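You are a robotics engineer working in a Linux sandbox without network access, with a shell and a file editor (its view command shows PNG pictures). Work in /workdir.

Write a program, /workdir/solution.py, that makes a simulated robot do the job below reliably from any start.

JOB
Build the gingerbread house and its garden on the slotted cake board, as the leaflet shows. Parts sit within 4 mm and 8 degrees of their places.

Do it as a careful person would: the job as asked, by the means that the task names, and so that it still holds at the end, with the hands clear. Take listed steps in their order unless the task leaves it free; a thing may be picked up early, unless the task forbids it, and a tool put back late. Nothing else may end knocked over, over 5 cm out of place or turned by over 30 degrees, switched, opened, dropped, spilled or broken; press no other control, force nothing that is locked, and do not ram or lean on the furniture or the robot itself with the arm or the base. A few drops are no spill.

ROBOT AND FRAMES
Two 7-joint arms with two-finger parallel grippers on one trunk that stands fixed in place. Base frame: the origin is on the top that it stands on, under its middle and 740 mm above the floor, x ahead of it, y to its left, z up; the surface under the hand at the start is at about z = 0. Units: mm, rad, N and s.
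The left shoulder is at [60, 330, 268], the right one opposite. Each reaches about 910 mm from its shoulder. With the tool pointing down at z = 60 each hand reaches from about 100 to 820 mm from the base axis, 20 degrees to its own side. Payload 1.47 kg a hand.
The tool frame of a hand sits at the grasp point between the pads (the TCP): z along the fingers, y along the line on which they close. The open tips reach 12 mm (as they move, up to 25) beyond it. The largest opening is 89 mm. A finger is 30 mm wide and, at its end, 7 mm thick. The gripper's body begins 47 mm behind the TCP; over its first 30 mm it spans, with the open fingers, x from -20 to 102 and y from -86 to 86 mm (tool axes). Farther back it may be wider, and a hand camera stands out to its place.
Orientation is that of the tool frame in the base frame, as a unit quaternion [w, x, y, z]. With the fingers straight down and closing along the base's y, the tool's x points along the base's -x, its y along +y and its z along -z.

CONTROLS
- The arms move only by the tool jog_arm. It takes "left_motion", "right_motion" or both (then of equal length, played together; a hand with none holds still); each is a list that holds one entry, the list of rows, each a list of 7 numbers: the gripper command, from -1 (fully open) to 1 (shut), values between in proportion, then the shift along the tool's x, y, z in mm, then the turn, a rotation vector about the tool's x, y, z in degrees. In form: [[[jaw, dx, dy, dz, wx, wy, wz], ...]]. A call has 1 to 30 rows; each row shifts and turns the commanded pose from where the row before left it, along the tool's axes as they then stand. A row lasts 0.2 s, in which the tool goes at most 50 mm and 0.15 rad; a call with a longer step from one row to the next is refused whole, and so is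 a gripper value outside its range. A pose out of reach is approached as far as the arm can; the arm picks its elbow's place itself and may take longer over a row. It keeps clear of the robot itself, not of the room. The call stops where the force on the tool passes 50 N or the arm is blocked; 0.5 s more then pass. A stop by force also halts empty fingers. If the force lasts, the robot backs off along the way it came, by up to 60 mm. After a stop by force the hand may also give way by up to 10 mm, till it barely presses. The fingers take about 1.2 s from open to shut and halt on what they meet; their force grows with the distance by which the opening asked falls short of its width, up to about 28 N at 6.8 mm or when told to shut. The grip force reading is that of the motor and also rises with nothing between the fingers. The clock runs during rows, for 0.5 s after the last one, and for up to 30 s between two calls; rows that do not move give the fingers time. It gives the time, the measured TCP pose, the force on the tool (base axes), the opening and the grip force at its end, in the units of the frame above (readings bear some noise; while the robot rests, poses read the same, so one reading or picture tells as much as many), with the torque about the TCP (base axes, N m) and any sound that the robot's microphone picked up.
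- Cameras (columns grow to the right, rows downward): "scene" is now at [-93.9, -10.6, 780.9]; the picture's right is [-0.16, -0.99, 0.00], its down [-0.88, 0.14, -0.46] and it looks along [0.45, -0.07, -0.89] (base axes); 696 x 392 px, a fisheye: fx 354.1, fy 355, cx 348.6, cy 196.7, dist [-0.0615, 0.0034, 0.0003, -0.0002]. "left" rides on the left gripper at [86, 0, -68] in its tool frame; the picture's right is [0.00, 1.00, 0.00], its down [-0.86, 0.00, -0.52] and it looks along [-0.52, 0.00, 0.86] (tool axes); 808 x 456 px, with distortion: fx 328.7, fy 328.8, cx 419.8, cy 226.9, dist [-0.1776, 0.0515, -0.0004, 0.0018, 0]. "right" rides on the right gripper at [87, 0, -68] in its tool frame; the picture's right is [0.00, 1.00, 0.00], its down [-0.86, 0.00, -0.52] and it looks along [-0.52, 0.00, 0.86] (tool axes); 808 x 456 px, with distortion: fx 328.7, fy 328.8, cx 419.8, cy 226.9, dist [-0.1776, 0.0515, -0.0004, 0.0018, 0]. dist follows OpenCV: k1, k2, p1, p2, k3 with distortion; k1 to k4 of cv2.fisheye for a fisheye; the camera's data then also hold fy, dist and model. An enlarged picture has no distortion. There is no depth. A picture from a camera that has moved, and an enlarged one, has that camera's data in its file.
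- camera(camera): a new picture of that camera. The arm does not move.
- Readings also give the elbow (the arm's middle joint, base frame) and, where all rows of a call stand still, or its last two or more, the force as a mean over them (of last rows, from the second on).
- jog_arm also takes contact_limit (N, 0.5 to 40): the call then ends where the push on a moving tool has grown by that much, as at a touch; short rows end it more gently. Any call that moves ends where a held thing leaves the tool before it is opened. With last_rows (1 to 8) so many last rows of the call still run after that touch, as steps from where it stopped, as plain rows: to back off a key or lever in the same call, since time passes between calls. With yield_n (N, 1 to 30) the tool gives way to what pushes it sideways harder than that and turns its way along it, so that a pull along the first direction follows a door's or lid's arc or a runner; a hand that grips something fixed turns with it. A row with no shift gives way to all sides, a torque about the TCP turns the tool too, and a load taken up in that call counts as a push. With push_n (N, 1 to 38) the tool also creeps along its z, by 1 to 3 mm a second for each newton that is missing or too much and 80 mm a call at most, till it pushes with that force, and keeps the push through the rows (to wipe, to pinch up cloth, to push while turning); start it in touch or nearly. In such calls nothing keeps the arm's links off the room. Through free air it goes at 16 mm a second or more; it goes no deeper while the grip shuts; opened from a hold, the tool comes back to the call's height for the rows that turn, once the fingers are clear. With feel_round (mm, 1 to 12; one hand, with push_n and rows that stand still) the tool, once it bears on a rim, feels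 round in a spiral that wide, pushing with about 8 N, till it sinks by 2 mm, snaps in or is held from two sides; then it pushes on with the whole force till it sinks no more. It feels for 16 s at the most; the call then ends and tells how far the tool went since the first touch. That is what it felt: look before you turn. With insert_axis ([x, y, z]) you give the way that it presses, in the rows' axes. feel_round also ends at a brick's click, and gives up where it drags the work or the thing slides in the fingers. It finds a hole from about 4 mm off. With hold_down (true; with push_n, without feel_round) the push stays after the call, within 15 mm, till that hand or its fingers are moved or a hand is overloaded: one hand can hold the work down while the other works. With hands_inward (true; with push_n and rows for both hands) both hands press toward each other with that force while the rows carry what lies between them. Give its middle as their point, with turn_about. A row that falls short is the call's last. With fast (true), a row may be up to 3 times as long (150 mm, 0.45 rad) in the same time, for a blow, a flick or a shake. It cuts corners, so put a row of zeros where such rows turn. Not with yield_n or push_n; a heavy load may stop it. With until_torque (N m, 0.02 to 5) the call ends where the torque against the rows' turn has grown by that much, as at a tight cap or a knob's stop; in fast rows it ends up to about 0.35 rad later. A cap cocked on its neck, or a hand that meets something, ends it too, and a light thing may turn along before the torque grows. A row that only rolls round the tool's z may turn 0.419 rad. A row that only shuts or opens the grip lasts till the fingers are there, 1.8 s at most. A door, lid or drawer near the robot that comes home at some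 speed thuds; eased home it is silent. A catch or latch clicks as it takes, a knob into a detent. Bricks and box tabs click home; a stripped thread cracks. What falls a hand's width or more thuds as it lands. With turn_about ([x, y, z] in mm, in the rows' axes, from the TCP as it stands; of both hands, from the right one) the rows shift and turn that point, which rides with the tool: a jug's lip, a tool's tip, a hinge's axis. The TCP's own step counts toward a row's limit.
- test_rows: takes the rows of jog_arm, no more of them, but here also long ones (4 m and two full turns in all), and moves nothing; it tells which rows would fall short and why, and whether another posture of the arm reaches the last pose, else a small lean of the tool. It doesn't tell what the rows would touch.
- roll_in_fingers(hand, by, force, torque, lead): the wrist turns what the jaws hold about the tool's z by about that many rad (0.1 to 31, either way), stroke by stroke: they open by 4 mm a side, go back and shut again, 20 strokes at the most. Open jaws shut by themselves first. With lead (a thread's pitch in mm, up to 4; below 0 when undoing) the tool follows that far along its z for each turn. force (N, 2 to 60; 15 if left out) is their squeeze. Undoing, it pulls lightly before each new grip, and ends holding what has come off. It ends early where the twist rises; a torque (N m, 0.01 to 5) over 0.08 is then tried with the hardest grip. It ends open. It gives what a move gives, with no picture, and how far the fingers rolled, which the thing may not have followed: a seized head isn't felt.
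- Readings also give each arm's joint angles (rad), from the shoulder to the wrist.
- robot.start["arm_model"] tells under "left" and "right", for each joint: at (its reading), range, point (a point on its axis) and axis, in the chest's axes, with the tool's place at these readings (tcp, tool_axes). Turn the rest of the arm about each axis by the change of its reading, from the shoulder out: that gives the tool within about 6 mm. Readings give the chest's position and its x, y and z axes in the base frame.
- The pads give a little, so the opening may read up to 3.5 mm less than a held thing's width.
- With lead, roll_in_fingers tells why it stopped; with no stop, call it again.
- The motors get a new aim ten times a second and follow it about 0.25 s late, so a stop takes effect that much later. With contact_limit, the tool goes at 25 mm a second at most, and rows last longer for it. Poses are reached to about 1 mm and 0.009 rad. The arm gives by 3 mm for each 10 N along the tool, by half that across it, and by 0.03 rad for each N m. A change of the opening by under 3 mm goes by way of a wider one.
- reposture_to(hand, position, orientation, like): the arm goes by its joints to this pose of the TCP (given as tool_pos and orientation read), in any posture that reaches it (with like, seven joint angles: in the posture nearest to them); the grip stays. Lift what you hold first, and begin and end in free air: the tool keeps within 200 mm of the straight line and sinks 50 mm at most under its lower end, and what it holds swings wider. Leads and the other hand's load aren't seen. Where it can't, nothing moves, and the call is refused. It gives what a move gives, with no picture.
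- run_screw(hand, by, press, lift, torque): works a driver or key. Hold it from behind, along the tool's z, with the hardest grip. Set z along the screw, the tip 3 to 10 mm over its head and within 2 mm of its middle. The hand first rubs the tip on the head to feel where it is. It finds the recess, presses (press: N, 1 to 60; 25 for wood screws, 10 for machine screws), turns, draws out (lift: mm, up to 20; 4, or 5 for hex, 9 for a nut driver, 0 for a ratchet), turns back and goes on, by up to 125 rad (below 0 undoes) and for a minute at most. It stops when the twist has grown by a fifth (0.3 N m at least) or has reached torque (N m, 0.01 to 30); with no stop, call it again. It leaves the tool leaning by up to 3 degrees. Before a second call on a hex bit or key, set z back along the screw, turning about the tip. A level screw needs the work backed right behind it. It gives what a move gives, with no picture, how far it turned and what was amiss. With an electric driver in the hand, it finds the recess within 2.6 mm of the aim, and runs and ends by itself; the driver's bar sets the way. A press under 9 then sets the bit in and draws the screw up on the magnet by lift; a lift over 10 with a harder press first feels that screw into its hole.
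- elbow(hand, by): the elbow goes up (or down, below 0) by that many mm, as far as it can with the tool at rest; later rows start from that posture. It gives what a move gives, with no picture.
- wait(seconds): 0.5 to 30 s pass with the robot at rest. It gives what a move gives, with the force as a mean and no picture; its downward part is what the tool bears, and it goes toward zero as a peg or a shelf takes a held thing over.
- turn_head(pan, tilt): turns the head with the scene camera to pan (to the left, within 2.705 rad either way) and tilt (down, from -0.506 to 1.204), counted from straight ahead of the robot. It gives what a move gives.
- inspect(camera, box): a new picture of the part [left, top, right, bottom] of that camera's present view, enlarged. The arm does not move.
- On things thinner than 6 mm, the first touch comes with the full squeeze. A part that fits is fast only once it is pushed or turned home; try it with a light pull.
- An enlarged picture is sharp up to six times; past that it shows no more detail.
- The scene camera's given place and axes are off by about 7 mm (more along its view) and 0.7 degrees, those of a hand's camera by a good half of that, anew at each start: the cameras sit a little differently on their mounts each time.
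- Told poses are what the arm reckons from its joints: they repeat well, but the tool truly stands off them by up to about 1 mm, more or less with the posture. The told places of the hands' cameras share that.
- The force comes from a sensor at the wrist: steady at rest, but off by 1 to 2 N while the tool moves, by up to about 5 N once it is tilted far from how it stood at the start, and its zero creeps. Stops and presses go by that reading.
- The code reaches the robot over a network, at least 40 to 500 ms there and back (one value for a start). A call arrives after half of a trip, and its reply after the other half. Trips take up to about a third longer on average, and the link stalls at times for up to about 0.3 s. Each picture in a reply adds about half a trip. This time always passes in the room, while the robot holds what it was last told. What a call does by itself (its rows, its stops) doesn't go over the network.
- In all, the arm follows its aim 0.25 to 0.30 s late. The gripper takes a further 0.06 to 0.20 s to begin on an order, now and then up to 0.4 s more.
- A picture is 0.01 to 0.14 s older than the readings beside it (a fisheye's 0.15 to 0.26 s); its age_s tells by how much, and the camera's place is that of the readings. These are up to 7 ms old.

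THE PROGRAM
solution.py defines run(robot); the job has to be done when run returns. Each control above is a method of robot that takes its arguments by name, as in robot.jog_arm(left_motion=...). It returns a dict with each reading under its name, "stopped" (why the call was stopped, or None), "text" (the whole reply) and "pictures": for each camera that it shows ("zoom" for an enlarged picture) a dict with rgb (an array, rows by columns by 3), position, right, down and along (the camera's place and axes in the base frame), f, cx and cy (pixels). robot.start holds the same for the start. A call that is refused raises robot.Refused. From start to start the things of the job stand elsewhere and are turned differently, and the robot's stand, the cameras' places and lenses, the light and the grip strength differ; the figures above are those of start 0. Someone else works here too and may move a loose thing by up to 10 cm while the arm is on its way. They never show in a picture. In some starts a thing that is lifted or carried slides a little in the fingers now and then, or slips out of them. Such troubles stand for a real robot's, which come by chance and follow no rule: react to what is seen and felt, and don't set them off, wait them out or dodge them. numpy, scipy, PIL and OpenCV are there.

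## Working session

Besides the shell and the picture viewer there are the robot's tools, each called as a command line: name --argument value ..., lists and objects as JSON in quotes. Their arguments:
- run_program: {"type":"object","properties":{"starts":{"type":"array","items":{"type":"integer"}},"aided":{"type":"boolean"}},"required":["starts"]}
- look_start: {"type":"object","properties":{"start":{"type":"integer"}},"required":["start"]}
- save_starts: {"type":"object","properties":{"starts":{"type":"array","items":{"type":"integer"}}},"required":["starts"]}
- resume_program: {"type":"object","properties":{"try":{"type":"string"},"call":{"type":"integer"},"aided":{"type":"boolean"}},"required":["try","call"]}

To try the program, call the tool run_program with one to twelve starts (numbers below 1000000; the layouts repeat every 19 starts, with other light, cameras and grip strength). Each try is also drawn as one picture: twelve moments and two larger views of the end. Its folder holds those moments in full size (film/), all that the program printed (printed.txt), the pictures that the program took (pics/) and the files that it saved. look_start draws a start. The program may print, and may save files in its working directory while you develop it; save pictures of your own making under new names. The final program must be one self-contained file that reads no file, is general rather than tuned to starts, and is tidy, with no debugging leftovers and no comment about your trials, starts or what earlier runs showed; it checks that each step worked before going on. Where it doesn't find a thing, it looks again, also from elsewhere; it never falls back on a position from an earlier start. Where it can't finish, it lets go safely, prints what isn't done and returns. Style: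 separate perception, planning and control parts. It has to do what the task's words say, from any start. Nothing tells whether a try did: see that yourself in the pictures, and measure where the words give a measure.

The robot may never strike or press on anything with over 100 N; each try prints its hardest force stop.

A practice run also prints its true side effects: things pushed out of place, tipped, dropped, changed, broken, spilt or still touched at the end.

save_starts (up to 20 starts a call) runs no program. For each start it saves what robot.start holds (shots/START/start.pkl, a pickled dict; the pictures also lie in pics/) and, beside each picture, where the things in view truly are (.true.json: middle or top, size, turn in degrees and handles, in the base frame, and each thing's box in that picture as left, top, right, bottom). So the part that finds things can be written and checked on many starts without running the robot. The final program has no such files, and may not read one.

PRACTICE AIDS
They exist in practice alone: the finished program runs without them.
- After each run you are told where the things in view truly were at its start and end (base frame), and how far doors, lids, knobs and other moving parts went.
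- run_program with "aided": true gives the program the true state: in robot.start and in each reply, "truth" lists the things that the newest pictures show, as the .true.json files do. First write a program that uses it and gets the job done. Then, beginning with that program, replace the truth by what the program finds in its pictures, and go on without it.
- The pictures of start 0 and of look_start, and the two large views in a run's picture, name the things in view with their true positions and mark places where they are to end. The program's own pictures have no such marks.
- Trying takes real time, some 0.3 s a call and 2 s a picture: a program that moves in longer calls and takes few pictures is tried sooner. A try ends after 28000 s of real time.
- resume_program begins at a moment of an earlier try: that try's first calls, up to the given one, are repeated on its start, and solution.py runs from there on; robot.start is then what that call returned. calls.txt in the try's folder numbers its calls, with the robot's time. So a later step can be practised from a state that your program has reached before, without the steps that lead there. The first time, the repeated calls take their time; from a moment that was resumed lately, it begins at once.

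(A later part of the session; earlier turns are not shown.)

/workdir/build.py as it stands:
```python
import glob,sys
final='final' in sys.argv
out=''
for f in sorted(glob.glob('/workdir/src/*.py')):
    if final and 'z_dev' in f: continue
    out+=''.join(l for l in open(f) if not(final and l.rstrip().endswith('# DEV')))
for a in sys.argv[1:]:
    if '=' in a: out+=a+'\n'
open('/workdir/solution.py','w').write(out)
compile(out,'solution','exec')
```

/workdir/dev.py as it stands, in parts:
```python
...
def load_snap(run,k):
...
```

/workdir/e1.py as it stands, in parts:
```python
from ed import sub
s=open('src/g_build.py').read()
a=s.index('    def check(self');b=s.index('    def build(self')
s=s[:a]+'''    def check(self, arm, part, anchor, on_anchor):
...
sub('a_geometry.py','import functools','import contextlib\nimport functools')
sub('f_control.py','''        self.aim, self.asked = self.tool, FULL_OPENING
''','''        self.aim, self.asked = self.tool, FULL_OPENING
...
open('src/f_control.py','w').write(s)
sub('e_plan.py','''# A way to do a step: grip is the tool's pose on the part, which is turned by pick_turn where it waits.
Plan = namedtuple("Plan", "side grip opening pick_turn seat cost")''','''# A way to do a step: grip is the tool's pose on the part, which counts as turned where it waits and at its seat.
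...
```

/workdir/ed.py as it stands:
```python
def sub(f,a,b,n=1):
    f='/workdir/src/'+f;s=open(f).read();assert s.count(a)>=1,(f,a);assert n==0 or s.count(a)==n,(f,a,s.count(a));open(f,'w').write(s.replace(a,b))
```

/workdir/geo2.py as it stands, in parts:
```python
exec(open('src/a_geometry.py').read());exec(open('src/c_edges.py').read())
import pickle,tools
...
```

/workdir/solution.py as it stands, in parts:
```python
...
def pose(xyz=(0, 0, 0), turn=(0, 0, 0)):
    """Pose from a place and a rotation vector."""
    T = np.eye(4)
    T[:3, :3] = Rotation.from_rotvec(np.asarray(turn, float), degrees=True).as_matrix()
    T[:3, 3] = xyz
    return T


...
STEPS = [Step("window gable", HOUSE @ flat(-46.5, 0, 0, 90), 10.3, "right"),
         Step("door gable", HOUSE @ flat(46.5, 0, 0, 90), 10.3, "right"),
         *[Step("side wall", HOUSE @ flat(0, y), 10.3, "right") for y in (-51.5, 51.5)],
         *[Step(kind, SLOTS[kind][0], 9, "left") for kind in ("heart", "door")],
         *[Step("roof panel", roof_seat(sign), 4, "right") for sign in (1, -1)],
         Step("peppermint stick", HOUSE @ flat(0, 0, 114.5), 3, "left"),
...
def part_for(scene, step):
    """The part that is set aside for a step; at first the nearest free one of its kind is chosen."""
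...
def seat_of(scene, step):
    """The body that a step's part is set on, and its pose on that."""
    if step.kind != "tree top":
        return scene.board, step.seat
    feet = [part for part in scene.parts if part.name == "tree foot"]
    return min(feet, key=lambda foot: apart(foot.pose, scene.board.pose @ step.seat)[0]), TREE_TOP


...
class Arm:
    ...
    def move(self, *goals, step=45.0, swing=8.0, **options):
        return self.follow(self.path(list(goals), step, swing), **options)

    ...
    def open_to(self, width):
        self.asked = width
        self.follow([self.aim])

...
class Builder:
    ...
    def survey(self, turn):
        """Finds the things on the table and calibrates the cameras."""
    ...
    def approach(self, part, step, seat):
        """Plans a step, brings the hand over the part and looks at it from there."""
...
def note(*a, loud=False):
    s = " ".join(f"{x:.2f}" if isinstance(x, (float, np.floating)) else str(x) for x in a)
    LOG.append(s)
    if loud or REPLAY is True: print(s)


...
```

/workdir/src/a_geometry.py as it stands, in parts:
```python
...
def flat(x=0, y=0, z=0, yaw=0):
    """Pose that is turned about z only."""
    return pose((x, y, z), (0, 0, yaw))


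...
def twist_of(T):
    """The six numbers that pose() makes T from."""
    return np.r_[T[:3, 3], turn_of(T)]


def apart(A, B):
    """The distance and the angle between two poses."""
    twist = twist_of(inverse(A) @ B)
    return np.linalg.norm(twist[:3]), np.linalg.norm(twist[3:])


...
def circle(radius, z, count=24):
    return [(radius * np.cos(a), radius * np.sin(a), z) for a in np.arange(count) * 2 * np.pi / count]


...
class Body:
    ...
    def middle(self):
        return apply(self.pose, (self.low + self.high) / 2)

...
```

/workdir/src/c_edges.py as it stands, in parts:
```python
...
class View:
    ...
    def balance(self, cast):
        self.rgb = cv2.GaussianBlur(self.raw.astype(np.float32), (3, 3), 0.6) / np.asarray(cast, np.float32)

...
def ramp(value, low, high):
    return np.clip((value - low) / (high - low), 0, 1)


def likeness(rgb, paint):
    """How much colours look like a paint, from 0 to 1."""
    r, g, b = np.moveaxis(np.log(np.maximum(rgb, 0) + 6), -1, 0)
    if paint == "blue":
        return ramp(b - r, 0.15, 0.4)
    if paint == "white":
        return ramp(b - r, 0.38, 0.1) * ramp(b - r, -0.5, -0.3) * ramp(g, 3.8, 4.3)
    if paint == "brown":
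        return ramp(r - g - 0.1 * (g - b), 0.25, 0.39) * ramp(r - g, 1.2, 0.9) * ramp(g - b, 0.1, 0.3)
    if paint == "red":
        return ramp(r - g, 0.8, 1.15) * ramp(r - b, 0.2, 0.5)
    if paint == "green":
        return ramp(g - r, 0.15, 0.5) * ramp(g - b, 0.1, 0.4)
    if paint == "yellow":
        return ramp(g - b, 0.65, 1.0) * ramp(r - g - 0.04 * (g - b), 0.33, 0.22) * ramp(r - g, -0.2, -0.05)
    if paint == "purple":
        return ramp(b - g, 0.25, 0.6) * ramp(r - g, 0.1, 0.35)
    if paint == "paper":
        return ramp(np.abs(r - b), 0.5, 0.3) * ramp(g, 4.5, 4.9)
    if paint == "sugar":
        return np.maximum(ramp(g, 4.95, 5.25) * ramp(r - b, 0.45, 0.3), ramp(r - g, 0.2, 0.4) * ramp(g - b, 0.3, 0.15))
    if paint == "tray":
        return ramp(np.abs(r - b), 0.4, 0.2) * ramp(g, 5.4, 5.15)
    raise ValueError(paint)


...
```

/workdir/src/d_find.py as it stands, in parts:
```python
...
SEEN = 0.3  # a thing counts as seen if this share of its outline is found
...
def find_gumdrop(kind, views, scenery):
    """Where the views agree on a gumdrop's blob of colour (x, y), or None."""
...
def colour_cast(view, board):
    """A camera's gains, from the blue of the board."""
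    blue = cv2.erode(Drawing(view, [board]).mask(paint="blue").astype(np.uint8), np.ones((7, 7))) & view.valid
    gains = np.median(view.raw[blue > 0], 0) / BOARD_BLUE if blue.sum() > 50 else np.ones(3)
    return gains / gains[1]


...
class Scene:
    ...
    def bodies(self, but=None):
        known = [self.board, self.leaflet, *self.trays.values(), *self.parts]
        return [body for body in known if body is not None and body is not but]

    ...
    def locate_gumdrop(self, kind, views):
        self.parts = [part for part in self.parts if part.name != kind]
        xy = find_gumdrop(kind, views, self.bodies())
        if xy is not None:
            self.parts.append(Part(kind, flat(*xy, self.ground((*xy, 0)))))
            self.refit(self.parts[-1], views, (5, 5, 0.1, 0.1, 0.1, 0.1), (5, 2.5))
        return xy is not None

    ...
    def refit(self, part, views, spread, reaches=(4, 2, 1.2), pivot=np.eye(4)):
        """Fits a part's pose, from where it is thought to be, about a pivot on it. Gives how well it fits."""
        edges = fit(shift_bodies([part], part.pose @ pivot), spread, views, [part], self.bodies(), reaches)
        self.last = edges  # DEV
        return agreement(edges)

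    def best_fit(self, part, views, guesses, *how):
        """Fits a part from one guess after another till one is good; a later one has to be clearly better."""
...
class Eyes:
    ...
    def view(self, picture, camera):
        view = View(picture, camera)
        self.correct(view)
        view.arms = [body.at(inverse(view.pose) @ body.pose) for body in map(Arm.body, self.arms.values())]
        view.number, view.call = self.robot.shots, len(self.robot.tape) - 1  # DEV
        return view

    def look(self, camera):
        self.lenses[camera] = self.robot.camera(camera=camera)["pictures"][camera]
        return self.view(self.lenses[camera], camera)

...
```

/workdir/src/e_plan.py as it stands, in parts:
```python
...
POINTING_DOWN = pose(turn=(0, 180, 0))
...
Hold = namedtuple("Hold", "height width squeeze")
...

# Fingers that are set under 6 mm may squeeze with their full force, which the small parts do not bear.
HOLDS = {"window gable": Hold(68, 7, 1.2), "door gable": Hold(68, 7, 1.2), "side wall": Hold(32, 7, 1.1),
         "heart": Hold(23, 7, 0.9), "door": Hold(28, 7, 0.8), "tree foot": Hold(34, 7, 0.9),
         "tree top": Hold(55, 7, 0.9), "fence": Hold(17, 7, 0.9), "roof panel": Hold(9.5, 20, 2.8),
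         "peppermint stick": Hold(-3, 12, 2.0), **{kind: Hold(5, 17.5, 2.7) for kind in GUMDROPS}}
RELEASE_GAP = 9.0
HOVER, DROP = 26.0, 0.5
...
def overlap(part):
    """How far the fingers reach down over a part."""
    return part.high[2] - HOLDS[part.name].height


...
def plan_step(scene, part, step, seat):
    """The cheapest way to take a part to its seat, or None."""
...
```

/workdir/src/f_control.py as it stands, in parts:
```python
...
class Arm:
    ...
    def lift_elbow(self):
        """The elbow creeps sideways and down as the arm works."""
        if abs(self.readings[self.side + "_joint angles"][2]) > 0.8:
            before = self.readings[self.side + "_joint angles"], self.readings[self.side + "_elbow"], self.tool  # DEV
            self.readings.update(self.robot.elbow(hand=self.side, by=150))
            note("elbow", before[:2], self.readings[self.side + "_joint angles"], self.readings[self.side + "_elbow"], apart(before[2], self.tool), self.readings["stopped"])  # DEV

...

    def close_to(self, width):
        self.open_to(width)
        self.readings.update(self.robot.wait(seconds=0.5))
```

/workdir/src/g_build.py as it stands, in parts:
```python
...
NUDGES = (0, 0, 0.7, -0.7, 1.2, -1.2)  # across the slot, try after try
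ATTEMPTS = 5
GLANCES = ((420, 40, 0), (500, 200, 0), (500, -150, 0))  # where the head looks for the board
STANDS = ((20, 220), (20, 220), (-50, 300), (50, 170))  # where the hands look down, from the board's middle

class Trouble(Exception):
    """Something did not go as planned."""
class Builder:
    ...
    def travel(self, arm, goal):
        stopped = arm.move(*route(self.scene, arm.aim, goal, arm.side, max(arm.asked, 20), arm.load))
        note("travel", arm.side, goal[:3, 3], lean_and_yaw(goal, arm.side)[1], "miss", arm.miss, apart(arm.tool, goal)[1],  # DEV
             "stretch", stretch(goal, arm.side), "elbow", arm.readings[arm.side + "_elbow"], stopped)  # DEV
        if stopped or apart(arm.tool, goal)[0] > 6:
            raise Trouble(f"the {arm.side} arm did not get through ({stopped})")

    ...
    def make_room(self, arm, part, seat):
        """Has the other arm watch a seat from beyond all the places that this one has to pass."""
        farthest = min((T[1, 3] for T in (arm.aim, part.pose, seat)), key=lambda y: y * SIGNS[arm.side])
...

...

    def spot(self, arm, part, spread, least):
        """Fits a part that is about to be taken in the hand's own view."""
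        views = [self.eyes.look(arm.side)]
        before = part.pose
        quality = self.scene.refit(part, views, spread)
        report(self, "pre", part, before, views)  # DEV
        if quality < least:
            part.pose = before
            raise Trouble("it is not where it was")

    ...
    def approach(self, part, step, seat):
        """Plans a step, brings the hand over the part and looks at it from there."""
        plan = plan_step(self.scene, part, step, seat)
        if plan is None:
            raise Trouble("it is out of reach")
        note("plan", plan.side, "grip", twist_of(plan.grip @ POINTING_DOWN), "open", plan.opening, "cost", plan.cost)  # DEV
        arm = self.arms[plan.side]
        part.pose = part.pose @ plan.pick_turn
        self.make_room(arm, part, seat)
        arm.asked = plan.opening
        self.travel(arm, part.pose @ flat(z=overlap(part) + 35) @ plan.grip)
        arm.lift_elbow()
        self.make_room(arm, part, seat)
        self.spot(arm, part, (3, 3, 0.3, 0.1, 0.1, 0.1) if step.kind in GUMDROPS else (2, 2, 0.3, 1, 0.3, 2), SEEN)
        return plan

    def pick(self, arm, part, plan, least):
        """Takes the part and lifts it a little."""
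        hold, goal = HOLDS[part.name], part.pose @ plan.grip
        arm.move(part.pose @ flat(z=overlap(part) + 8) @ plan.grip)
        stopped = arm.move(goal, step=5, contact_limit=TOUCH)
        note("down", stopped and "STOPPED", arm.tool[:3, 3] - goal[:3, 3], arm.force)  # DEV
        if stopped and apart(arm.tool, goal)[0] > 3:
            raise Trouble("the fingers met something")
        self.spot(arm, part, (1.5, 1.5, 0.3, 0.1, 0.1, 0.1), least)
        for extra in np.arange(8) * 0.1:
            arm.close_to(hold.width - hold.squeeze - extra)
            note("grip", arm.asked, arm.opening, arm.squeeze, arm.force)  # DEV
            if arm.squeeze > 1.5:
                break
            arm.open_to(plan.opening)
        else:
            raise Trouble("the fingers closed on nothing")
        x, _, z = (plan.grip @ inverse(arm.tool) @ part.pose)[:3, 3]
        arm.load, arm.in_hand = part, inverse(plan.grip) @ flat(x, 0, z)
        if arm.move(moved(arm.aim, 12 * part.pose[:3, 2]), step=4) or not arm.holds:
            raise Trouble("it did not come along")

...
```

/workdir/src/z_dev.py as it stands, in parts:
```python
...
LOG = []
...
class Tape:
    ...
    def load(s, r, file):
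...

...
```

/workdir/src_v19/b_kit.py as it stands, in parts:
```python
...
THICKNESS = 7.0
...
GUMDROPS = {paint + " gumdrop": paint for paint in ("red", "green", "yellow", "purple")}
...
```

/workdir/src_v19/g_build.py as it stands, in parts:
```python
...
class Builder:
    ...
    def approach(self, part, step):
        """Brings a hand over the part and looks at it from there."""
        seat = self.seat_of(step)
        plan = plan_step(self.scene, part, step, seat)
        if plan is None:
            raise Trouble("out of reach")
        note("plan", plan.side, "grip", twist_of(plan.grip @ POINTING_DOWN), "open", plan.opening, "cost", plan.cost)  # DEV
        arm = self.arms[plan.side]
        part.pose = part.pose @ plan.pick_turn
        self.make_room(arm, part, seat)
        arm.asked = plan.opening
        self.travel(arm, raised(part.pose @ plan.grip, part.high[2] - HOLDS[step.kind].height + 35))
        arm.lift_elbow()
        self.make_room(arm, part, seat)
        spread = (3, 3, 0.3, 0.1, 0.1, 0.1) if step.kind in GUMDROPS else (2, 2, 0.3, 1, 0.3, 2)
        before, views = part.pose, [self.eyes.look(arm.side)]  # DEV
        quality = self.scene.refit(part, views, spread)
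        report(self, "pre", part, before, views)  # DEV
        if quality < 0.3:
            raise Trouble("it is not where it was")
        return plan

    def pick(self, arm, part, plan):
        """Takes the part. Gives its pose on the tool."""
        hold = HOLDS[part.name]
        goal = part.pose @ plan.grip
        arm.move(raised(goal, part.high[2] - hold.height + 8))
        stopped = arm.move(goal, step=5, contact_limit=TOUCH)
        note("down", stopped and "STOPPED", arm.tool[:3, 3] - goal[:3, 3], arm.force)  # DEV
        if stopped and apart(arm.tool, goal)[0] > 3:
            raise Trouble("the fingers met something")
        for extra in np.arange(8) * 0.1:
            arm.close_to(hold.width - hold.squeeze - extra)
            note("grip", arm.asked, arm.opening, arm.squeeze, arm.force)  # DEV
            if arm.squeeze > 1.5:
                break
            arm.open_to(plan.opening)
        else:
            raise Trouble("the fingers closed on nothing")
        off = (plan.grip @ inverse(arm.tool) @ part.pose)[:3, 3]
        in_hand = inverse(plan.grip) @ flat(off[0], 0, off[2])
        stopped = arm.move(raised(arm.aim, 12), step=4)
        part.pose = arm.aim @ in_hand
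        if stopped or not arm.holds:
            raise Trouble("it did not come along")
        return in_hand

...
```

```bash
cd /workdir && cat $(ls -d runs/024*)/log.txt
```

```text
step 25 5.00 (24.8, 24.8, 0.1, 1.9) (5.4, 6.1, 0.0, 3.4)
step 25 5.20 (24.5, 24.8, 0.0, 4.9) (4.8, 5.4, 0.2, 6.6)
step 25 5.40 (24.8, 24.8, 0.0, 8.3) (6.1, 5.4, 0.1, 9.8)
step 25 5.60 (25.2, 24.5, 0.0, 11.3) (6.1, 5.1, 0.1, 12.9)
step 25 5.80 (25.2, 25.2, 0.1, 14.5) (6.5, 6.5, 0.1, 15.9)
step 25 6.00 (25.2, 25.2, 0.1, 17.4) (6.8, 6.5, 0.1, 18.9)
step 25 6.20 (24.8, 24.5, 0.1, 20.4) (5.4, 7.1, 0.1, 21.9)
step 25 6.40 (24.8, 25.2, 0.0, 23.4) (5.4, 6.5, 0.0, 24.9)
step 25 6.60 (24.8, 25.2, 0.0, 26.6) (7.1, 6.8, 0.0, 28.2)
step 25 6.80 (25.2, 24.8, 0.1, 29.8) (6.8, 7.5, 0.0, 31.5)
step 25 7.00 (24.8, 24.5, 0.0, 33.1) (7.5, 7.1, 0.1, 34.6)
step 25 7.20 (24.5, 25.2, 0.0, 36.1) (7.1, 8.2, 0.1, 37.7)
step 25 7.40 (25.2, 25.2, 0.0, 39.3) (6.5, 6.5, 0.1, 40.8)
step 25 7.60 (24.5, 25.2, 0.1, 42.2) (7.1, 6.8, 0.1, 43.9)
step 25 7.80 (25.2, 24.8, 0.1, 45.4) (8.5, 7.5, 0.0, 46.9)
step 25 8.00 (25.2, 24.8, 0.1, 48.4) (8.5, 7.1, 0.0, 49.9)
step 25 8.20 (24.5, 25.2, 0.0, 51.3) (7.1, 8.8, 0.0, 52.8)
step 12 5.00 (11.9, 11.6, 0.0, 54.1) (4.4, 5.1, 0.0, 55.6)
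step 12 5.20 (12.2, 11.9, 0.0, 57.4) (4.8, 4.4, 0.1, 58.7)
step 12 5.40 (11.6, 12.2, 0.1, 60.2) (4.8, 4.8, 0.1, 61.5)
step 12 5.60 (11.9, 11.6, 0.1, 62.8) (6.1, 5.4, 0.2, 64.6)
step 12 5.80 (11.9, 11.6, 0.0, 65.9) (6.1, 5.1, 0.1, 67.3)
step 12 6.00 (11.9, 11.9, 0.0, 68.6) (5.4, 6.5, 0.1, 69.9)
step 12 6.20 (11.6, 11.6, 0.0, 71.2) (6.8, 6.5, 0.0, 73.0)
step 12 6.40 (11.6, 11.6, 0.0, 74.2) (7.1, 6.5, 0.0, 75.5)
step 12 6.60 (12.2, 11.6, 0.0, 76.8) (6.5, 6.8, 0.1, 78.3)
step 12 6.80 (12.2, 11.9, 0.1, 79.6) (6.5, 6.1, 0.1, 81.2)
step 12 7.00 (12.2, 11.9, 0.0, 82.5) (6.8, 6.5, 0.1, 83.8)
step 12 7.20 (11.6, 12.2, 0.1, 85.3) (6.8, 7.1, 0.0, 87.1)
step 12 7.40 (11.6, 11.9, 0.1, 88.4) (7.5, 6.5, 0.1, 89.6)
step 12 7.60 (11.6, 11.6, 0.0, 90.9) (7.5, 6.8, 0.0, 92.2)
step 12 7.80 (12.2, 11.9, 0.0, 93.5) (6.8, 8.2, 0.0, 94.9)
step 12 8.00 (11.9, 11.9, 0.1, 96.2) (8.2, 8.2, 0.0, 97.9)
step 12 8.20 (11.9, 11.9, 0.1, 99.2) (8.2, 8.2, 0.0, 100.8)
ramp 0.25 6.00 (11.9, 11.9, 0.2, 102.2) (7.1, 7.5, 0.1, 108.9)
ramp 0.50 6.00 (12.2, 11.6, 0.0, 110.1) (6.1, 6.1, 0.1, 115.2)
ramp 1.00 6.00 (11.9, 11.9, 0.1, 116.5) (5.1, 5.4, 0.1, 119.5)
ramp 0.25 6.20 (12.2, 11.6, 0.1, 120.8) (8.5, 7.1, 0.1, 127.1)
ramp 0.50 6.20 (12.2, 12.2, 0.1, 128.9) (7.1, 8.5, 0.0, 133.1)
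ramp 1.00 6.20 (12.2, 12.2, 0.2, 134.3) (7.1, 7.1, 0.0, 137.1)
ramp 0.25 6.40 (11.9, 12.2, 0.0, 138.4) (6.1, 6.1, 0.0, 144.6)
ramp 0.50 6.40 (11.9, 11.9, 0.1, 145.8) (7.5, 7.1, 0.1, 150.7)
ramp 1.00 6.40 (11.6, 12.2, 0.2, 152.0) (6.5, 8.2, 0.1, 155.2)
ramp 0.25 6.60 (12.2, 11.9, 0.1, 156.6) (6.1, 7.5, 0.0, 162.6)
ramp 0.50 6.60 (11.9, 12.2, 0.0, 164.0) (6.8, 6.5, 0.1, 168.5)
ramp 1.00 6.60 (11.6, 11.6, 0.1, 169.8) (6.8, 8.2, 0.0, 172.8)
ramp 0.25 6.80 (11.6, 11.9, 0.0, 174.3) (8.5, 7.1, 0.1, 180.3)
ramp 0.50 6.80 (12.2, 12.2, 0.0, 181.6) (8.2, 6.8, 0.0, 185.1)
ramp 1.00 6.80 (11.9, 11.9, 0.1, 186.6) (6.5, 6.5, 0.0, 189.7)
ramp 0.25 7.00 (12.2, 11.6, 0.0, 191.3) (6.8, 6.8, 0.0, 197.0)
ramp 0.50 7.00 (11.6, 11.6, 0.1, 198.3) (7.5, 7.5, 0.0, 202.2)
ramp 1.00 7.00 (11.6, 11.6, 0.1, 203.5) (7.5, 8.8, 0.1, 206.2)
small (11.6, 11.6, 0.0, 207.6) (7.5, 7.5, 0.2, 209.2) (7.5, 7.5, 0.1, 210.3) (7.5, 7.5, 0.1, 211.4) (7.5, 7.5, 0.1, 212.5) (7.5, 7.5, 0.1, 213.6) (7.5, 7.5, 0.0, 214.7)
open 16.00 (7.5, 7.5, 0.2, 215.7) (15.6, 16.3, 0.1, 217.3) (7.1, 6.8, 0.0, 218.8)
open 16.25 (7.1, 6.8, 0.1, 219.9) (16.0, 16.0, 0.1, 221.5) (6.1, 8.2, 0.0, 223.0)
open 16.50 (6.1, 8.2, 0.0, 224.1) (16.0, 16.7, 0.2, 225.6) (6.5, 8.2, 0.0, 227.0)
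open 16.75 (6.5, 8.2, 0.0, 228.1) (16.3, 16.7, 0.1, 229.6) (6.8, 6.1, 0.1, 231.1)
open 17.00 (6.8, 6.1, 0.1, 232.2) (16.7, 16.7, 0.1, 233.5) (8.2, 6.1, 0.2, 235.0)
open 17.25 (8.2, 6.1, 0.0, 236.0) (16.7, 16.7, 0.1, 237.6) (7.5, 6.1, 0.0, 239.1)
open 17.50 (7.5, 6.1, 0.1, 240.2) (17.7, 17.3, 0.0, 241.5) (7.5, 6.1, 0.1, 242.9)
open 17.75 (7.5, 6.1, 0.1, 244.1) (17.7, 18.0, 0.0, 245.4) (7.1, 6.5, 0.0, 246.6)
open 18.00 (7.1, 6.5, 0.0, 247.8) (18.4, 17.7, 0.0, 249.3) (6.8, 6.8, 0.0, 251.0)
open 18.25 (6.8, 6.8, 0.0, 252.1) (17.7, 18.0, 0.0, 253.5) (7.5, 8.2, 0.0, 254.8)
open 18.50 (7.5, 8.2, 0.0, 256.0) (18.4, 18.0, 0.1, 257.6) (7.1, 6.1, 0.2, 259.1)
open 18.75 (7.1, 6.1, 0.0, 260.2) (18.4, 18.7, 0.1, 261.7) (6.5, 6.1, 0.1, 263.3)
open 19.00 (6.5, 6.1, 0.1, 264.4) (18.4, 19.0, 0.1, 265.7) (7.1, 6.1, 0.1, 267.2)
open 19.25 (7.1, 6.1, 0.0, 268.2) (19.0, 19.0, 0.0, 269.8) (6.5, 6.5, 0.1, 271.2)
open 19.50 (6.5, 6.5, 0.0, 272.3) (19.0, 19.0, 0.1, 273.8) (6.5, 6.8, 0.1, 275.3)
open 19.75 (6.5, 6.8, 0.1, 276.4) (19.7, 19.7, 0.0, 278.0) (7.1, 7.5, 0.0, 279.4)
cpu 0.37 calls 160 shots 0
```

```bash
cd /workdir && python3 build.py && cat >> solution.py <<'EOF'

def _run(robot):
    b=Builder(robot);b.survey(0);step=STEPS[0]
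    part=part_for(b.scene,step);anchor,on=seat_of(b.scene,step)
    plan=b.approach(part,step,anchor.pose@on);arm=b.arms[plan.side]
    arm.move(part.pose@plan.grip,step=10)
    rng=np.random.default_rng(1)
    for k in range(260):
        w0=rng.choice([12.,16.,25.]) + rng.uniform(-.6,.6)*(k%2)
        a=round(rng.choice(np.arange(5.9,7.05,.1)),1)
        arm.open_to(w0);w=arm.opening
        arm.open_to(a);f=arm.squeeze
        arm.readings.update(robot.wait(seconds=.5))
        note('cyc',w0,w,a,arm.opening,f,arm.squeeze)
    arm.open_to(25)
EOF
```

```text
(no output)
```

run_program --starts '[10,113]' --aided true

```text
start 10: the program ran to its end; ended at 1176 s after 806 calls; force stops 0; side effects: none; picture: runs/025_start10/film.png
truly, at the start (base frame, mm): slotted cake board middle [580.0, -25.0, 12.0], turned 91.0 degrees; gingerbread door gable middle [481.0, -304.0, 56.0], turned 90.0 degrees; gingerbread window gable middle [436.0, -304.0, 56.0], turned 90.0 degrees; gingerbread side wall middle [526.0, -360.0, 34.0], turned 90.0 degrees; gingerbread roof panel middle [627.0, -359.0, 15.0], turned 90.0 degrees; gingerbread tree foot middle [485.0, 205.0, 35.0], turned 90.0 degrees; gingerbread tree top middle [440.0, 205.0, 43.0], turned 90.0 degrees; gingerbread fence middle [530.0, 201.0, 23.0], turned 90.0 degrees; gingerbread side wall middle [526.0, -248.0, 34.0], turned 90.0 degrees; gingerbread roof panel middle [627.0, -247.0, 15.0], turned 90.0 degrees; gingerbread tree foot middle [485.0, 305.0, 35.0], turned 90.0 degrees; gingerbread tree top middle [440.0, 305.0, 43.0], turned 90.0 degrees; gingerbread fence middle [530.0, 309.0, 23.0], turned 90.0 degrees; gingerbread door middle [575.0, 205.0, 28.0], turned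 90.0 degrees; gingerbread heart middle [575.0, 305.0, 27.0], turned 90.0 degrees; peppermint stick middle [623.0, 255.0, 17.0], turned 0.0 degrees
truly, at the end (base frame, mm): slotted cake board middle [580.0, -25.0, 12.0], turned 91.0 degrees; gingerbread door gable middle [481.0, -304.0, 56.0], turned 90.0 degrees; gingerbread window gable middle [436.0, -304.0, 56.0], turned 90.0 degrees; gingerbread side wall middle [526.0, -360.0, 34.0], turned 90.0 degrees; gingerbread roof panel middle [627.0, -359.0, 15.0], turned 90.0 degrees; gingerbread tree foot middle [485.0, 205.0, 35.0], turned 90.0 degrees; gingerbread tree top middle [440.0, 205.0, 43.0], turned 90.0 degrees; gingerbread fence middle [530.0, 201.0, 23.0], turned 90.0 degrees; gingerbread side wall middle [526.0, -248.0, 34.0], turned 90.0 degrees; gingerbread roof panel middle [627.0, -247.0, 15.0], turned 90.0 degrees; gingerbread tree foot middle [485.0, 305.0, 35.0], turned 90.0 degrees; gingerbread tree top middle [440.0, 305.0, 43.0], turned 90.0 degrees; gingerbread fence middle [530.0, 309.0, 23.0], turned 90.0 degrees; gingerbread door middle [575.0, 205.0, 28.0], turned 90.0 degrees; gingerbread heart middle [575.0, 305.0, 27.0], turned 90.0 degrees; peppermint stick middle [623.0, 255.0, 17.0], turned 0.0 degrees

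start 113: the program ran to its end; ended at 947 s after 806 calls; force stops 0; side effects: none; picture: runs/025_start113/film.png
truly, at the start (base frame, mm): slotted cake board middle [532.0, -32.0, 12.0], turned 90.0 degrees; gingerbread door gable middle [427.0, -348.0, 56.0], turned 93.0 degrees; gingerbread window gable middle [382.0, -350.0, 56.0], turned 93.0 degrees; gingerbread side wall middle [475.0, -401.0, 34.0], turned 93.0 degrees; gingerbread roof panel middle [575.0, -396.0, 15.0], turned 93.0 degrees; gingerbread tree foot middle [442.0, 201.0, 35.0], turned 90.0 degrees; gingerbread tree top middle [397.0, 201.0, 43.0], turned 90.0 degrees; gingerbread fence middle [487.0, 197.0, 23.0], turned 90.0 degrees; gingerbread side wall middle [468.0, -289.0, 34.0], turned 93.0 degrees; gingerbread roof panel middle [569.0, -284.0, 15.0], turned 93.0 degrees; gingerbread tree foot middle [442.0, 301.0, 35.0], turned 90.0 degrees; gingerbread tree top middle [397.0, 301.0, 43.0], turned 90.0 degrees; gingerbread fence middle [487.0, 305.0, 23.0], turned 90.0 degrees; gingerbread door middle [532.0, 200.0, 28.0], turned 90.0 degrees; gingerbread heart middle [532.0, 300.0, 27.0], turned 90.0 degrees; peppermint stick middle [580.0, 250.0, 17.0], turned 0.0 degrees
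truly, at the end (base frame, mm): slotted cake board middle [532.0, -32.0, 12.0], turned 90.0 degrees; gingerbread door gable middle [427.0, -348.0, 56.0], turned 93.0 degrees; gingerbread window gable middle [382.0, -350.0, 56.0], turned 93.0 degrees; gingerbread side wall middle [475.0, -401.0, 34.0], turned 93.0 degrees; gingerbread roof panel middle [575.0, -396.0, 15.0], turned 93.0 degrees; gingerbread tree foot middle [442.0, 201.0, 35.0], turned 90.0 degrees; gingerbread tree top middle [397.0, 201.0, 43.0], turned 90.0 degrees; gingerbread fence middle [487.0, 197.0, 23.0], turned 90.0 degrees; gingerbread side wall middle [468.0, -289.0, 34.0], turned 93.0 degrees; gingerbread roof panel middle [569.0, -284.0, 15.0], turned 93.0 degrees; gingerbread tree foot middle [442.0, 301.0, 35.0], turned 90.0 degrees; gingerbread tree top middle [397.0, 301.0, 43.0], turned 90.0 degrees; gingerbread fence middle [487.0, 305.0, 23.0], turned 90.0 degrees; gingerbread door middle [532.0, 200.0, 28.0], turned 90.0 degrees; gingerbread heart middle [532.0, 300.0, 27.0], turned 90.0 degrees; peppermint stick middle [580.0, 250.0, 17.0], turned 0.0 degrees
```

```bash
cd /workdir && cat > t11.py <<'EOF'
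import glob,sys,collections,numpy as np
for run in sorted(glob.glob('runs/'+sys.argv[1]+'*')):
    a=np.array([[float(x) for x in l.split()[1:]] for l in open(run+'/log.txt') if l.startswith('cyc')])
    print(run)
    for asked in np.unique(a[:,2]):
        print(asked,*['| %d: '%w+' '.join('%.0f'%v if v>7 else '%.1f'%v for v in sorted(a[(a[:,2]==asked)&(abs(a[:,0]-w)<1.5),5])) for w in(12,16,25)])
EOF
python3 t11.py 025
```

```text
runs/025_start10
5.9 | 12: 1.8 2.5 2.6 2.7 3.0 3.3 | 16: 1.8 2.0 2.0 2.2 2.4 2.7 3.2 16 16 | 25: 2.3
6.0 | 12: 0.5 1.7 1.8 1.8 2.0 2.0 2.1 2.9 3.2 16 | 16: 1.7 1.9 2.3 2.5 2.5 16 | 25: 0.3 1.4 1.9 2.1 2.1 2.1 2.2 2.2 3.0 3.1 15
6.1 | 12: 1.7 1.8 2.0 | 16: 2.0 2.1 2.6 2.6 2.7 2.8 | 25: 1.5 1.7 1.9 1.9 2.1 2.1 2.2 2.2 2.5 2.6 3.4
6.2 | 12: 0.8 1.4 1.4 1.5 2.0 2.1 2.2 2.7 3.0 | 16: 0.1 0.9 1.1 1.6 2.1 2.1 2.2 2.5 2.6 2.8 | 25: 0.0 0.1 2.1 2.1 2.3 2.3 2.3 2.4 2.6 2.6 2.7 2.7 2.8
6.3 | 12: 0.0 1.0 1.5 1.7 2.2 2.2 2.3 | 16: 0.6 0.7 1.4 1.5 1.8 1.8 1.9 2.2 2.3 2.3 2.5 2.8 2.8 | 25: 0.1 1.6 1.8 2.3 2.5 2.6 2.8
6.4 | 12: 0.0 0.8 1.0 1.0 1.1 1.7 1.8 2.8 2.9 | 16: 0.1 1.2 2.1 2.5 | 25: 0.3 2.4 2.6 2.9
6.5 | 12: 1.0 1.7 2.2 2.4 | 16: 1.4 1.8 2.0 2.1 2.3 2.3 2.4 2.7 | 25: 1.2 1.8 2.0 2.1 2.5 2.6
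6.6 | 12: 0.1 0.1 0.1 0.3 0.5 1.0 1.6 2.3 | 16: 0.0 0.0 0.1 0.7 1.4 1.7 1.9 2.0 2.0 2.2 | 25: 0.1 0.1 0.2 1.6 1.9 2.4
6.7 | 12: 0.0 0.1 0.1 0.2 0.3 0.4 1.6 | 16: 0.0 0.1 0.1 1.8 1.9 1.9 2.0 2.0 2.2 | 25: 0.1 0.1 0.1 0.1
6.8 | 12: 0.0 0.0 0.1 0.1 0.2 0.2 1.0 1.8 2.2 | 16: 0.1 0.1 1.0 1.9 | 25: 0.0 0.0 0.0 0.0 0.0 0.0 0.0 0.1 0.1 0.2 0.8 2.0 2.1
6.9 | 12: 0.0 0.1 0.1 | 16: 0.0 0.0 0.1 0.6 1.0 1.1 1.4 | 25: 0.0 0.0 0.1 0.1 0.7 0.7 1.2
7.0 | 12: 0.0 0.1 1.4 1.4 1.6 | 16: 0.0 0.0 0.0 0.1 0.1 | 25: 0.0 0.0 0.0 0.1 0.1 0.1
runs/025_start113
5.9 | 12: 0.0 2.3 2.8 3.2 3.4 3.4 | 16: 0.0 0.1 2.3 2.8 3.0 3.0 3.1 3.6 4.5 | 25: 3.1
6.0 | 12: 0.0 0.6 0.8 2.1 2.5 3.0 3.2 3.2 3.4 3.8 | 16: 0.0 0.0 1.4 1.5 3.7 3.9 | 25: 1.0 1.1 1.3 1.4 2.7 3.2 3.4 3.6 3.7 4.1 22
6.1 | 12: 0.1 2.0 2.9 | 16: 0.0 0.0 0.1 1.3 2.6 3.7 | 25: 0.0 0.4 1.0 1.0 1.8 2.4 2.7 2.8 3.2 3.4 3.5
6.2 | 12: 0.5 0.7 0.9 1.4 1.4 1.7 2.3 2.4 3.4 | 16: 0.0 0.0 0.1 0.3 0.4 1.0 1.5 1.9 3.3 3.4 | 25: 0.0 0.0 0.1 0.1 0.1 0.1 1.0 1.1 1.6 2.4 3.5 3.5 3.6
6.3 | 12: 0.0 0.0 0.1 0.2 0.6 1.4 2.1 | 16: 0.0 0.0 0.1 0.2 1.1 1.6 1.6 2.0 2.2 2.5 2.9 3.3 3.6 | 25: 0.0 0.0 0.1 0.1 0.1 1.1 3.5
6.4 | 12: 0.0 0.0 0.1 0.1 0.1 0.5 0.6 0.6 0.7 | 16: 0.1 0.8 1.2 3.7 | 25: 0.0 0.5 0.9 3.3
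6.5 | 12: 0.6 1.4 2.8 2.9 | 16: 0.0 0.1 0.1 0.1 0.1 0.2 2.6 2.7 | 25: 0.1 0.2 0.2 1.9 2.8 2.8
6.6 | 12: 0.0 0.0 0.1 0.1 0.1 0.6 2.5 2.9 | 16: 0.0 0.0 0.1 0.1 0.1 0.4 1.1 1.4 2.0 2.0 | 25: 0.0 0.1 0.1 0.8 2.5 2.8
6.7 | 12: 0.0 0.0 0.1 0.1 0.1 0.7 1.2 | 16: 0.0 0.1 0.2 0.2 0.2 1.0 1.1 2.1 2.1 | 25: 0.0 0.1 0.1 0.6
6.8 | 12: 0.0 0.1 0.1 0.1 0.2 0.7 1.2 1.2 2.5 | 16: 0.0 0.1 0.1 0.2 | 25: 0.0 0.0 0.0 0.1 0.1 0.1 0.1 0.1 0.1 0.5 0.9 1.7 2.4
6.9 | 12: 0.1 0.1 0.1 | 16: 0.0 0.0 0.0 0.1 0.1 0.1 1.7 | 25: 0.0 0.0 0.0 0.1 0.1 0.1 1.5
7.0 | 12: 0.1 0.1 0.1 0.2 0.3 | 16: 0.0 0.0 0.0 0.0 0.7 | 25: 0.0 0.0 0.1 0.1 0.2 0.2
```

```bash
cd /workdir && python3 - <<'EOF'
from ed import sub
sub('e_plan.py','''# Fingers that are set under 6 mm may squeeze with their full force, which the small parts do not bear.
HOLDS = {"window gable": Hold(68, 7, 1.2), "door gable": Hold(68, 7, 1.2), "side wall": Hold(32, 7, 1.1),
         "heart": Hold(23, 7, 0.9), "door": Hold(28, 7, 0.8), "tree foot": Hold(34, 7, 0.9),
         "tree top": Hold(55, 7, 0.9), "fence": Hold(17, 7, 0.9), "roof panel": Hold(9.5, 20, 2.8),
         "peppermint stick": Hold(-3, 12, 2.0), **{kind: Hold(5, 17.5, 2.7) for kind in GUMDROPS}}
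''','''# Fingers that are set near 6 mm may squeeze with their full force, which gingerbread does not bear.
HOLDS = {kind: Hold(height, THICKNESS, 0.6) for kind, height in (
    ("window gable", 68), ("door gable", 68), ("side wall", 32), ("heart", 23), ("door", 28), ("tree foot", 34),
    ("tree top", 55), ("fence", 17))}
HOLDS.update({"roof panel": Hold(9.5, 20, 2.8), "peppermint stick": Hold(-3, 12, 1.8),
              **{kind: Hold(5, 17.5, 2.0) for kind in GUMDROPS}})
''')
sub('f_control.py','''    def close_to(self, width):
        self.open_to(width)
        self.readings.update(self.robot.wait(seconds=0.5))
''','''    def grip(self, hold):
        """Closes gently, again and again till the fingers bear, as they stop a little differently each time."""
        for _ in range(14):
            self.open_to(hold.width - hold.squeeze)
            self.readings.update(self.robot.wait(seconds=0.5))
            note("grip", self.asked, self.opening, self.squeeze, self.force)  # DEV
            if self.squeeze > 1.5:
                return True
            self.open_to(hold.width + 6)
        return False
''')
sub('g_build.py','''        for extra in np.arange(8) * 0.1:
            arm.close_to(hold.width - hold.squeeze - extra)
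            note("grip", arm.asked, arm.opening, arm.squeeze, arm.force)  # DEV
            if arm.squeeze > 1.5:
                break
            arm.open_to(plan.opening)
        else:
            raise Trouble("the fingers closed on nothing")
''','''        if not arm.grip(HOLDS[part.name]):
            raise Trouble("the fingers closed on nothing")
''')
sub('g_build.py','''        hold, goal = HOLDS[part.name], part.pose @ plan.grip
''','''        goal = part.pose @ plan.grip
''')
sub('g_build.py','''    def spot(self, arm, part, spread, least):
        """Fits a part that is about to be taken in the hand's own view."""
        views = [self.eyes.look(arm.side)]
        before = part.pose
        quality = self.scene.refit(part, views, spread)
''','''    def spot(self, arm, part, shifts, spread, least):
        """Fits a part that is about to be taken in the hand's own view, starting from some shifts of it."""
        views = [self.eyes.look(arm.side)]
        before = part.pose
        quality = self.scene.best_fit(part, views, [before @ flat(*shift) for shift in shifts], spread)
''')
sub('g_build.py','self.spot(arm, part, (1.5, 1.5, 0.3, 0.1, 0.1, 0.1), least)','self.spot(arm, part, AROUND[:1], (1.5, 1.5, 0.3, 0.1, 0.1, 0.1), least)')
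sub('g_build.py','''        plan = plan_step(self.scene, part, step, seat)
        if plan is None:
            raise Trouble("it is out of reach")
        note("plan", plan.side, "grip", twist_of(plan.grip @ POINTING_DOWN), "open", plan.opening, "cost", plan.cost)  # DEV
        arm = self.arms[plan.side]
        part.pose = part.pose @ plan.pick_turn
        self.make_room(arm, part, seat)
        arm.asked = plan.opening
        self.travel(arm, part.pose @ flat(z=overlap(part) + 35) @ plan.grip)
        arm.lift_elbow()
        self.make_room(arm, part, seat)
        self.spot(arm, part, (3, 3, 0.3, 0.1, 0.1, 0.1) if step.kind in GUMDROPS else (2, 2, 0.3, 1, 0.3, 2), SEEN)
        return plan
''','''        spread = (3, 3, 0.3, 0.1, 0.1, 0.1) if step.kind in GUMDROPS else (2, 2, 0.3, 1, 0.3, 2)
        for _ in range(3):
            plan = plan_step(self.scene, part, step, seat)
            if plan is None:
                raise Trouble("it is out of reach")
            note("plan", plan.side, "grip", twist_of(plan.grip @ POINTING_DOWN), "open", plan.opening, "cost", plan.cost)  # DEV
            arm = self.arms[plan.side]
            part.pose = expected = part.pose @ plan.pick_turn
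            self.make_room(arm, part, seat)
            arm.asked = plan.opening
            self.travel(arm, part.pose @ flat(z=overlap(part) + 35) @ plan.grip)
            arm.lift_elbow()
            self.make_room(arm, part, seat)
            self.spot(arm, part, AROUND, spread, 0.45)
            if apart(expected, part.pose)[0] < 3.5:
                break
        return plan
''')
sub('g_build.py','''ATTEMPTS = 5
''','''ATTEMPTS = 5
AROUND = [(0, 0)] + [point[:2] for point in circle(7, 0, 6)]  # where a close look searches for a part
''')
sub('c_edges.py','return ramp(g - b, 0.65, 1.0) * ramp(r - g - 0.04','return ramp(g - b - 1.6 * (r - g), 0.15, 0.45) * ramp(r - g - 0.04')
EOF
cat > t12.py <<'EOF'
from dev import *
import os
for run in sorted(glob.glob('runs/02[23]*')):
    d=pickle.load(open(run+'/tape.pkl','rb'))
    sc,vs,tag=load_snap(run,0)
    casts={c:np.median([colour_cast(v,sc.board) for v in vs[4:] if v.camera==c],0) for c in ('left','right','scene')}
    for v in vs: v.balance(casts[v.camera])
    sc.parts=[p for p in sc.parts if p.name not in GUMDROPS];out=[]
    for kind in GUMDROPS:
        xy=find_gumdrop(kind,vs[:3],sc.bodies());score=LOG[-1].split()[-2]
        sc.locate_gumdrop(kind,vs[:3]);p=sc.parts[-1];far=p.middle
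        k=[k for k,s in enumerate(d['snaps']) if s['tag']=='pre '+kind]
        if not k: continue
        s2,v2,_=load_snap(run,k[0]);v2[0].balance(casts['left']);q=[x for x in s2.parts if x.name==kind][0]
        a=s2.best_fit(q,v2,[q.pose@flat(*s) for s in AROUND],(3,3,.3,.1,.1,.1))
        out.append(f"{kind[0]} {score} blob {np.linalg.norm(xy-q.middle[:2]):.1f} fit {np.linalg.norm((far-q.middle)[:2]):.1f} {a:.2f} |")
    print(run[5:].ljust(13),*out)
EOF
time python3 t12.py
```

```text
022_start1    r 0.82 blob 4.6 fit 0.3 0.92 | g 1.33 blob 1.0 fit 1.2 0.92 | y 1.15 blob 1.0 fit 0.8 0.89 | p 1.28 blob 1.7 fit 0.8 0.88 |
022_start10   r 0.91 blob 1.5 fit 0.2 0.73 | g 1.09 blob 0.5 fit 0.3 0.92 | y 1.04 blob 4.1 fit 0.2 0.91 | p 1.06 blob 1.2 fit 0.2 0.92 |
022_start6    r 1.33 blob 0.3 fit 0.5 0.92 | g 0.71 blob 5.7 fit 0.7 0.92 | y 1.18 blob 2.3 fit 0.8 0.92 | p 0.71 blob 10.3 fit 0.4 0.92 |
022_start8    r 1.15 blob 1.8 fit 1.0 0.83 | g 1.33 blob 2.4 fit 1.3 0.92 | y 1.12 blob 4.9 fit 0.9 0.91 | p 1.02 blob 2.3 fit 0.3 0.92 |
023_start100  r 1.02 blob 2.7 fit 0.9 0.81 | g 1.36 blob 2.7 fit 1.1 0.92 | y 1.21 blob 2.4 fit 1.0 0.87 | p 1.26 blob 4.2 fit 0.9 0.92 |
023_start106  r 1.00 blob 0.7 fit 1.4 0.92 | g 0.98 blob 0.9 fit 0.8 0.92 | y 1.23 blob 0.7 fit 1.3 0.92 | p 1.33 blob 0.8 fit 0.6 0.92 |
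023_start107  r 0.91 blob 2.6 fit 0.4 0.79 | g 1.36 blob 2.7 fit 2.5 0.92 | y 1.26 blob 6.2 fit 3.6 0.77 | p 1.08 blob 1.1 fit 0.9 0.92 |
023_start108  r 1.26 blob 1.9 fit 1.4 0.92 | g 1.22 blob 3.2 fit 1.7 0.92 | y 0.93 blob 4.3 fit 1.2 0.81 |
023_start109  r 1.34 blob 1.4 fit 1.2 0.92 | g 1.09 blob 0.4 fit 0.4 0.92 | y 1.24 blob 5.0 fit 0.5 0.91 | p 1.08 blob 1.9 fit 0.2 0.91 |
023_start110  r 0.67 blob 0.3 fit 1.3 0.92 | g 1.04 blob 0.4 fit 0.9 0.92 | y 1.19 blob 2.4 fit 0.7 0.92 | p 1.02 blob 3.3 fit 0.9 0.92 |
023_start112  r 1.24 blob 2.6 fit 2.7 0.85 | g 1.35 blob 0.5 fit 0.5 0.92 | y 0.89 blob 3.6 fit 1.7 0.83 |
023_start113  r 1.27 blob 0.6 fit 1.2 0.91 | g 1.06 blob 1.6 fit 0.3 0.92 | y 0.90 blob 7.8 fit 0.7 0.75 | p 1.15 blob 1.8 fit 0.9 0.92 |
real	1m5.881s
user	1m4.775s
sys	0m0.498s
```

```bash
cd /workdir && cat > st3.py <<'EOF'
import glob,sys,re,numpy as np
for run in sorted(glob.glob('runs/'+sys.argv[1]+'*')):
    kind=None;ev=[];grips=[];n=0;lows=0
    for l in open(run+'/log.txt'):
        if l.startswith('====='): kind=l[6:].rsplit(' ',1)[0];n+=1
        if l.startswith('grip'):
            a=[float(x) for x in l.split()[1:4]];grips.append(a[2])
            if a[2]>12: ev.append(f'LATCH {kind} {a[2]}')
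        if l.startswith('lower'): lows+=1
        m=re.match(r'(held|placed|pre|stock)#(\d+) \[([^\]]*)\]',l)
        if m:
            t=np.array(m[3].split(),float)
            if np.linalg.norm(t[:3])>{'held':3,'placed':2.3,'pre':3.5,'stock':0}[m[1]] or np.linalg.norm(t[3:])>3.5: ev.append(f'{m[1]}#{m[2]} {kind} {t.round(1)}'.replace('  ',' '))
        if l.startswith(('RETRY','HEARD','BOARD','Trace')) or l.startswith('down STOP'): ev.append(f'{kind}: {l.strip()[:80]}')
    print(run[5:],'steps',n,'closes',len(grips),'lowerings',lows,*['\n     '+e for e in ev])
EOF
python3 st3.py 023; python3 build.py
```

```text
023_start100 steps 19 closes 19 lowerings 19 
     LATCH window gable 22.0 
     held#8 door gable [ 0.3 1.1 -4.6 -0.1 -0.3 0. ] 
     held#33 roof panel [ 0. -0.6 -8.2 0.3 -0.2 -4.3]
023_start106 steps 19 closes 21 lowerings 21 
     held#19 side wall [ 5.3 0.3 2.1 -0. -6.6 0.4] 
     held#20 side wall [-4.6 -0.4 -2.1 0.2 6.2 -0.4] 
     held#26 heart [-2.3 -0.7 1.9 -0.2 3.2 0.1] 
     held#90 yellow gumdrop [ 0.1 -1.7 -2.5 -0.2 -1.2 0. ] 
     held#91 yellow gumdrop [-1.6 1.4 3.3 0.2 4.6 -0. ]
023_start107 steps 19 closes 19 lowerings 20 
     pre#61 tree top [ 1.2 -3.4 -0.  0.  0.  1.6] 
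     fence: RETRY it is not where it was 
     stock#72 fence [-0.8 -1.6 -0.3 -0.1 -0.4 -0.5] 
     LATCH fence 21.1
023_start108 steps 18 closes 18 lowerings 18 
     LATCH tree foot 22.1 
     placed#86 green gumdrop [-0. -0.1 1.1 -3.6 -0.7 0. ] 
     pre#87 yellow gumdrop [-5.3 -0.8 -0. -0. -0.  0. ] 
     yellow gumdrop: RETRY it is not where it was 
     yellow gumdrop: RETRY it is not where it was 
     pre#91 yellow gumdrop [ 0.3 4.3 -0. -0.  0.  0. ] 
     yellow gumdrop: RETRY it is not where it was 
     pre#93 yellow gumdrop [-2.4 -2.9 -0.  0. -0. -0. ] 
     yellow gumdrop: RETRY it is not where it was 
     pre#95 yellow gumdrop [-0.1 4.3 -0. -0.  0.  0. ]
023_start109 steps 19 closes 20 lowerings 19 
     placed#40 roof panel [-2.3 -0.2 0.3 -0.3 0.3 -0.5]
023_start110 steps 19 closes 19 lowerings 19 
     LATCH window gable 21.6 
     held#18 side wall [ 1.6 1.6 -3.8 0.4 -0.1 0.4] 
     held#19 side wall [ 1.9 -0.6 2.5 0.1 -2.2 -0. ] 
     LATCH heart 21.5 
     LATCH tree foot 21.8 
     placed#85 green gumdrop [-0. -0.1 0.8 -3.6 0.4 0. ]
023_start112 steps 18 closes 20 lowerings 17 
     held#19 side wall [ 0.8 0.3 -6.7 -0. -1.1 0.4] 
     held#24 heart [-2.3 -0.2 0.7 -0.  3.7 0. ] 
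     yellow gumdrop: RETRY it is not where it was 
     yellow gumdrop: RETRY it is not where it was 
     yellow gumdrop: RETRY it is not where it was 
     yellow gumdrop: RETRY it is not where it was 
     pre#94 yellow gumdrop [ 0.8 -3.7 0.  0.  0.  0. ]
023_start113 steps 19 closes 19 lowerings 19 
     LATCH window gable 22.5 
     LATCH door gable 21.8 
     LATCH side wall 22.2 
     LATCH side wall 22.8 
     held#79 red gumdrop [-1.1 -0.2 0.8 -0.1 3.7 0. ] 
     placed#85 green gumdrop [-0. -0.  0.9 -2.2 2.8 0. ] 
     placed#95 purple gumdrop [ 0. -0.4 1.1 -4.6 0.2 0. ]
```

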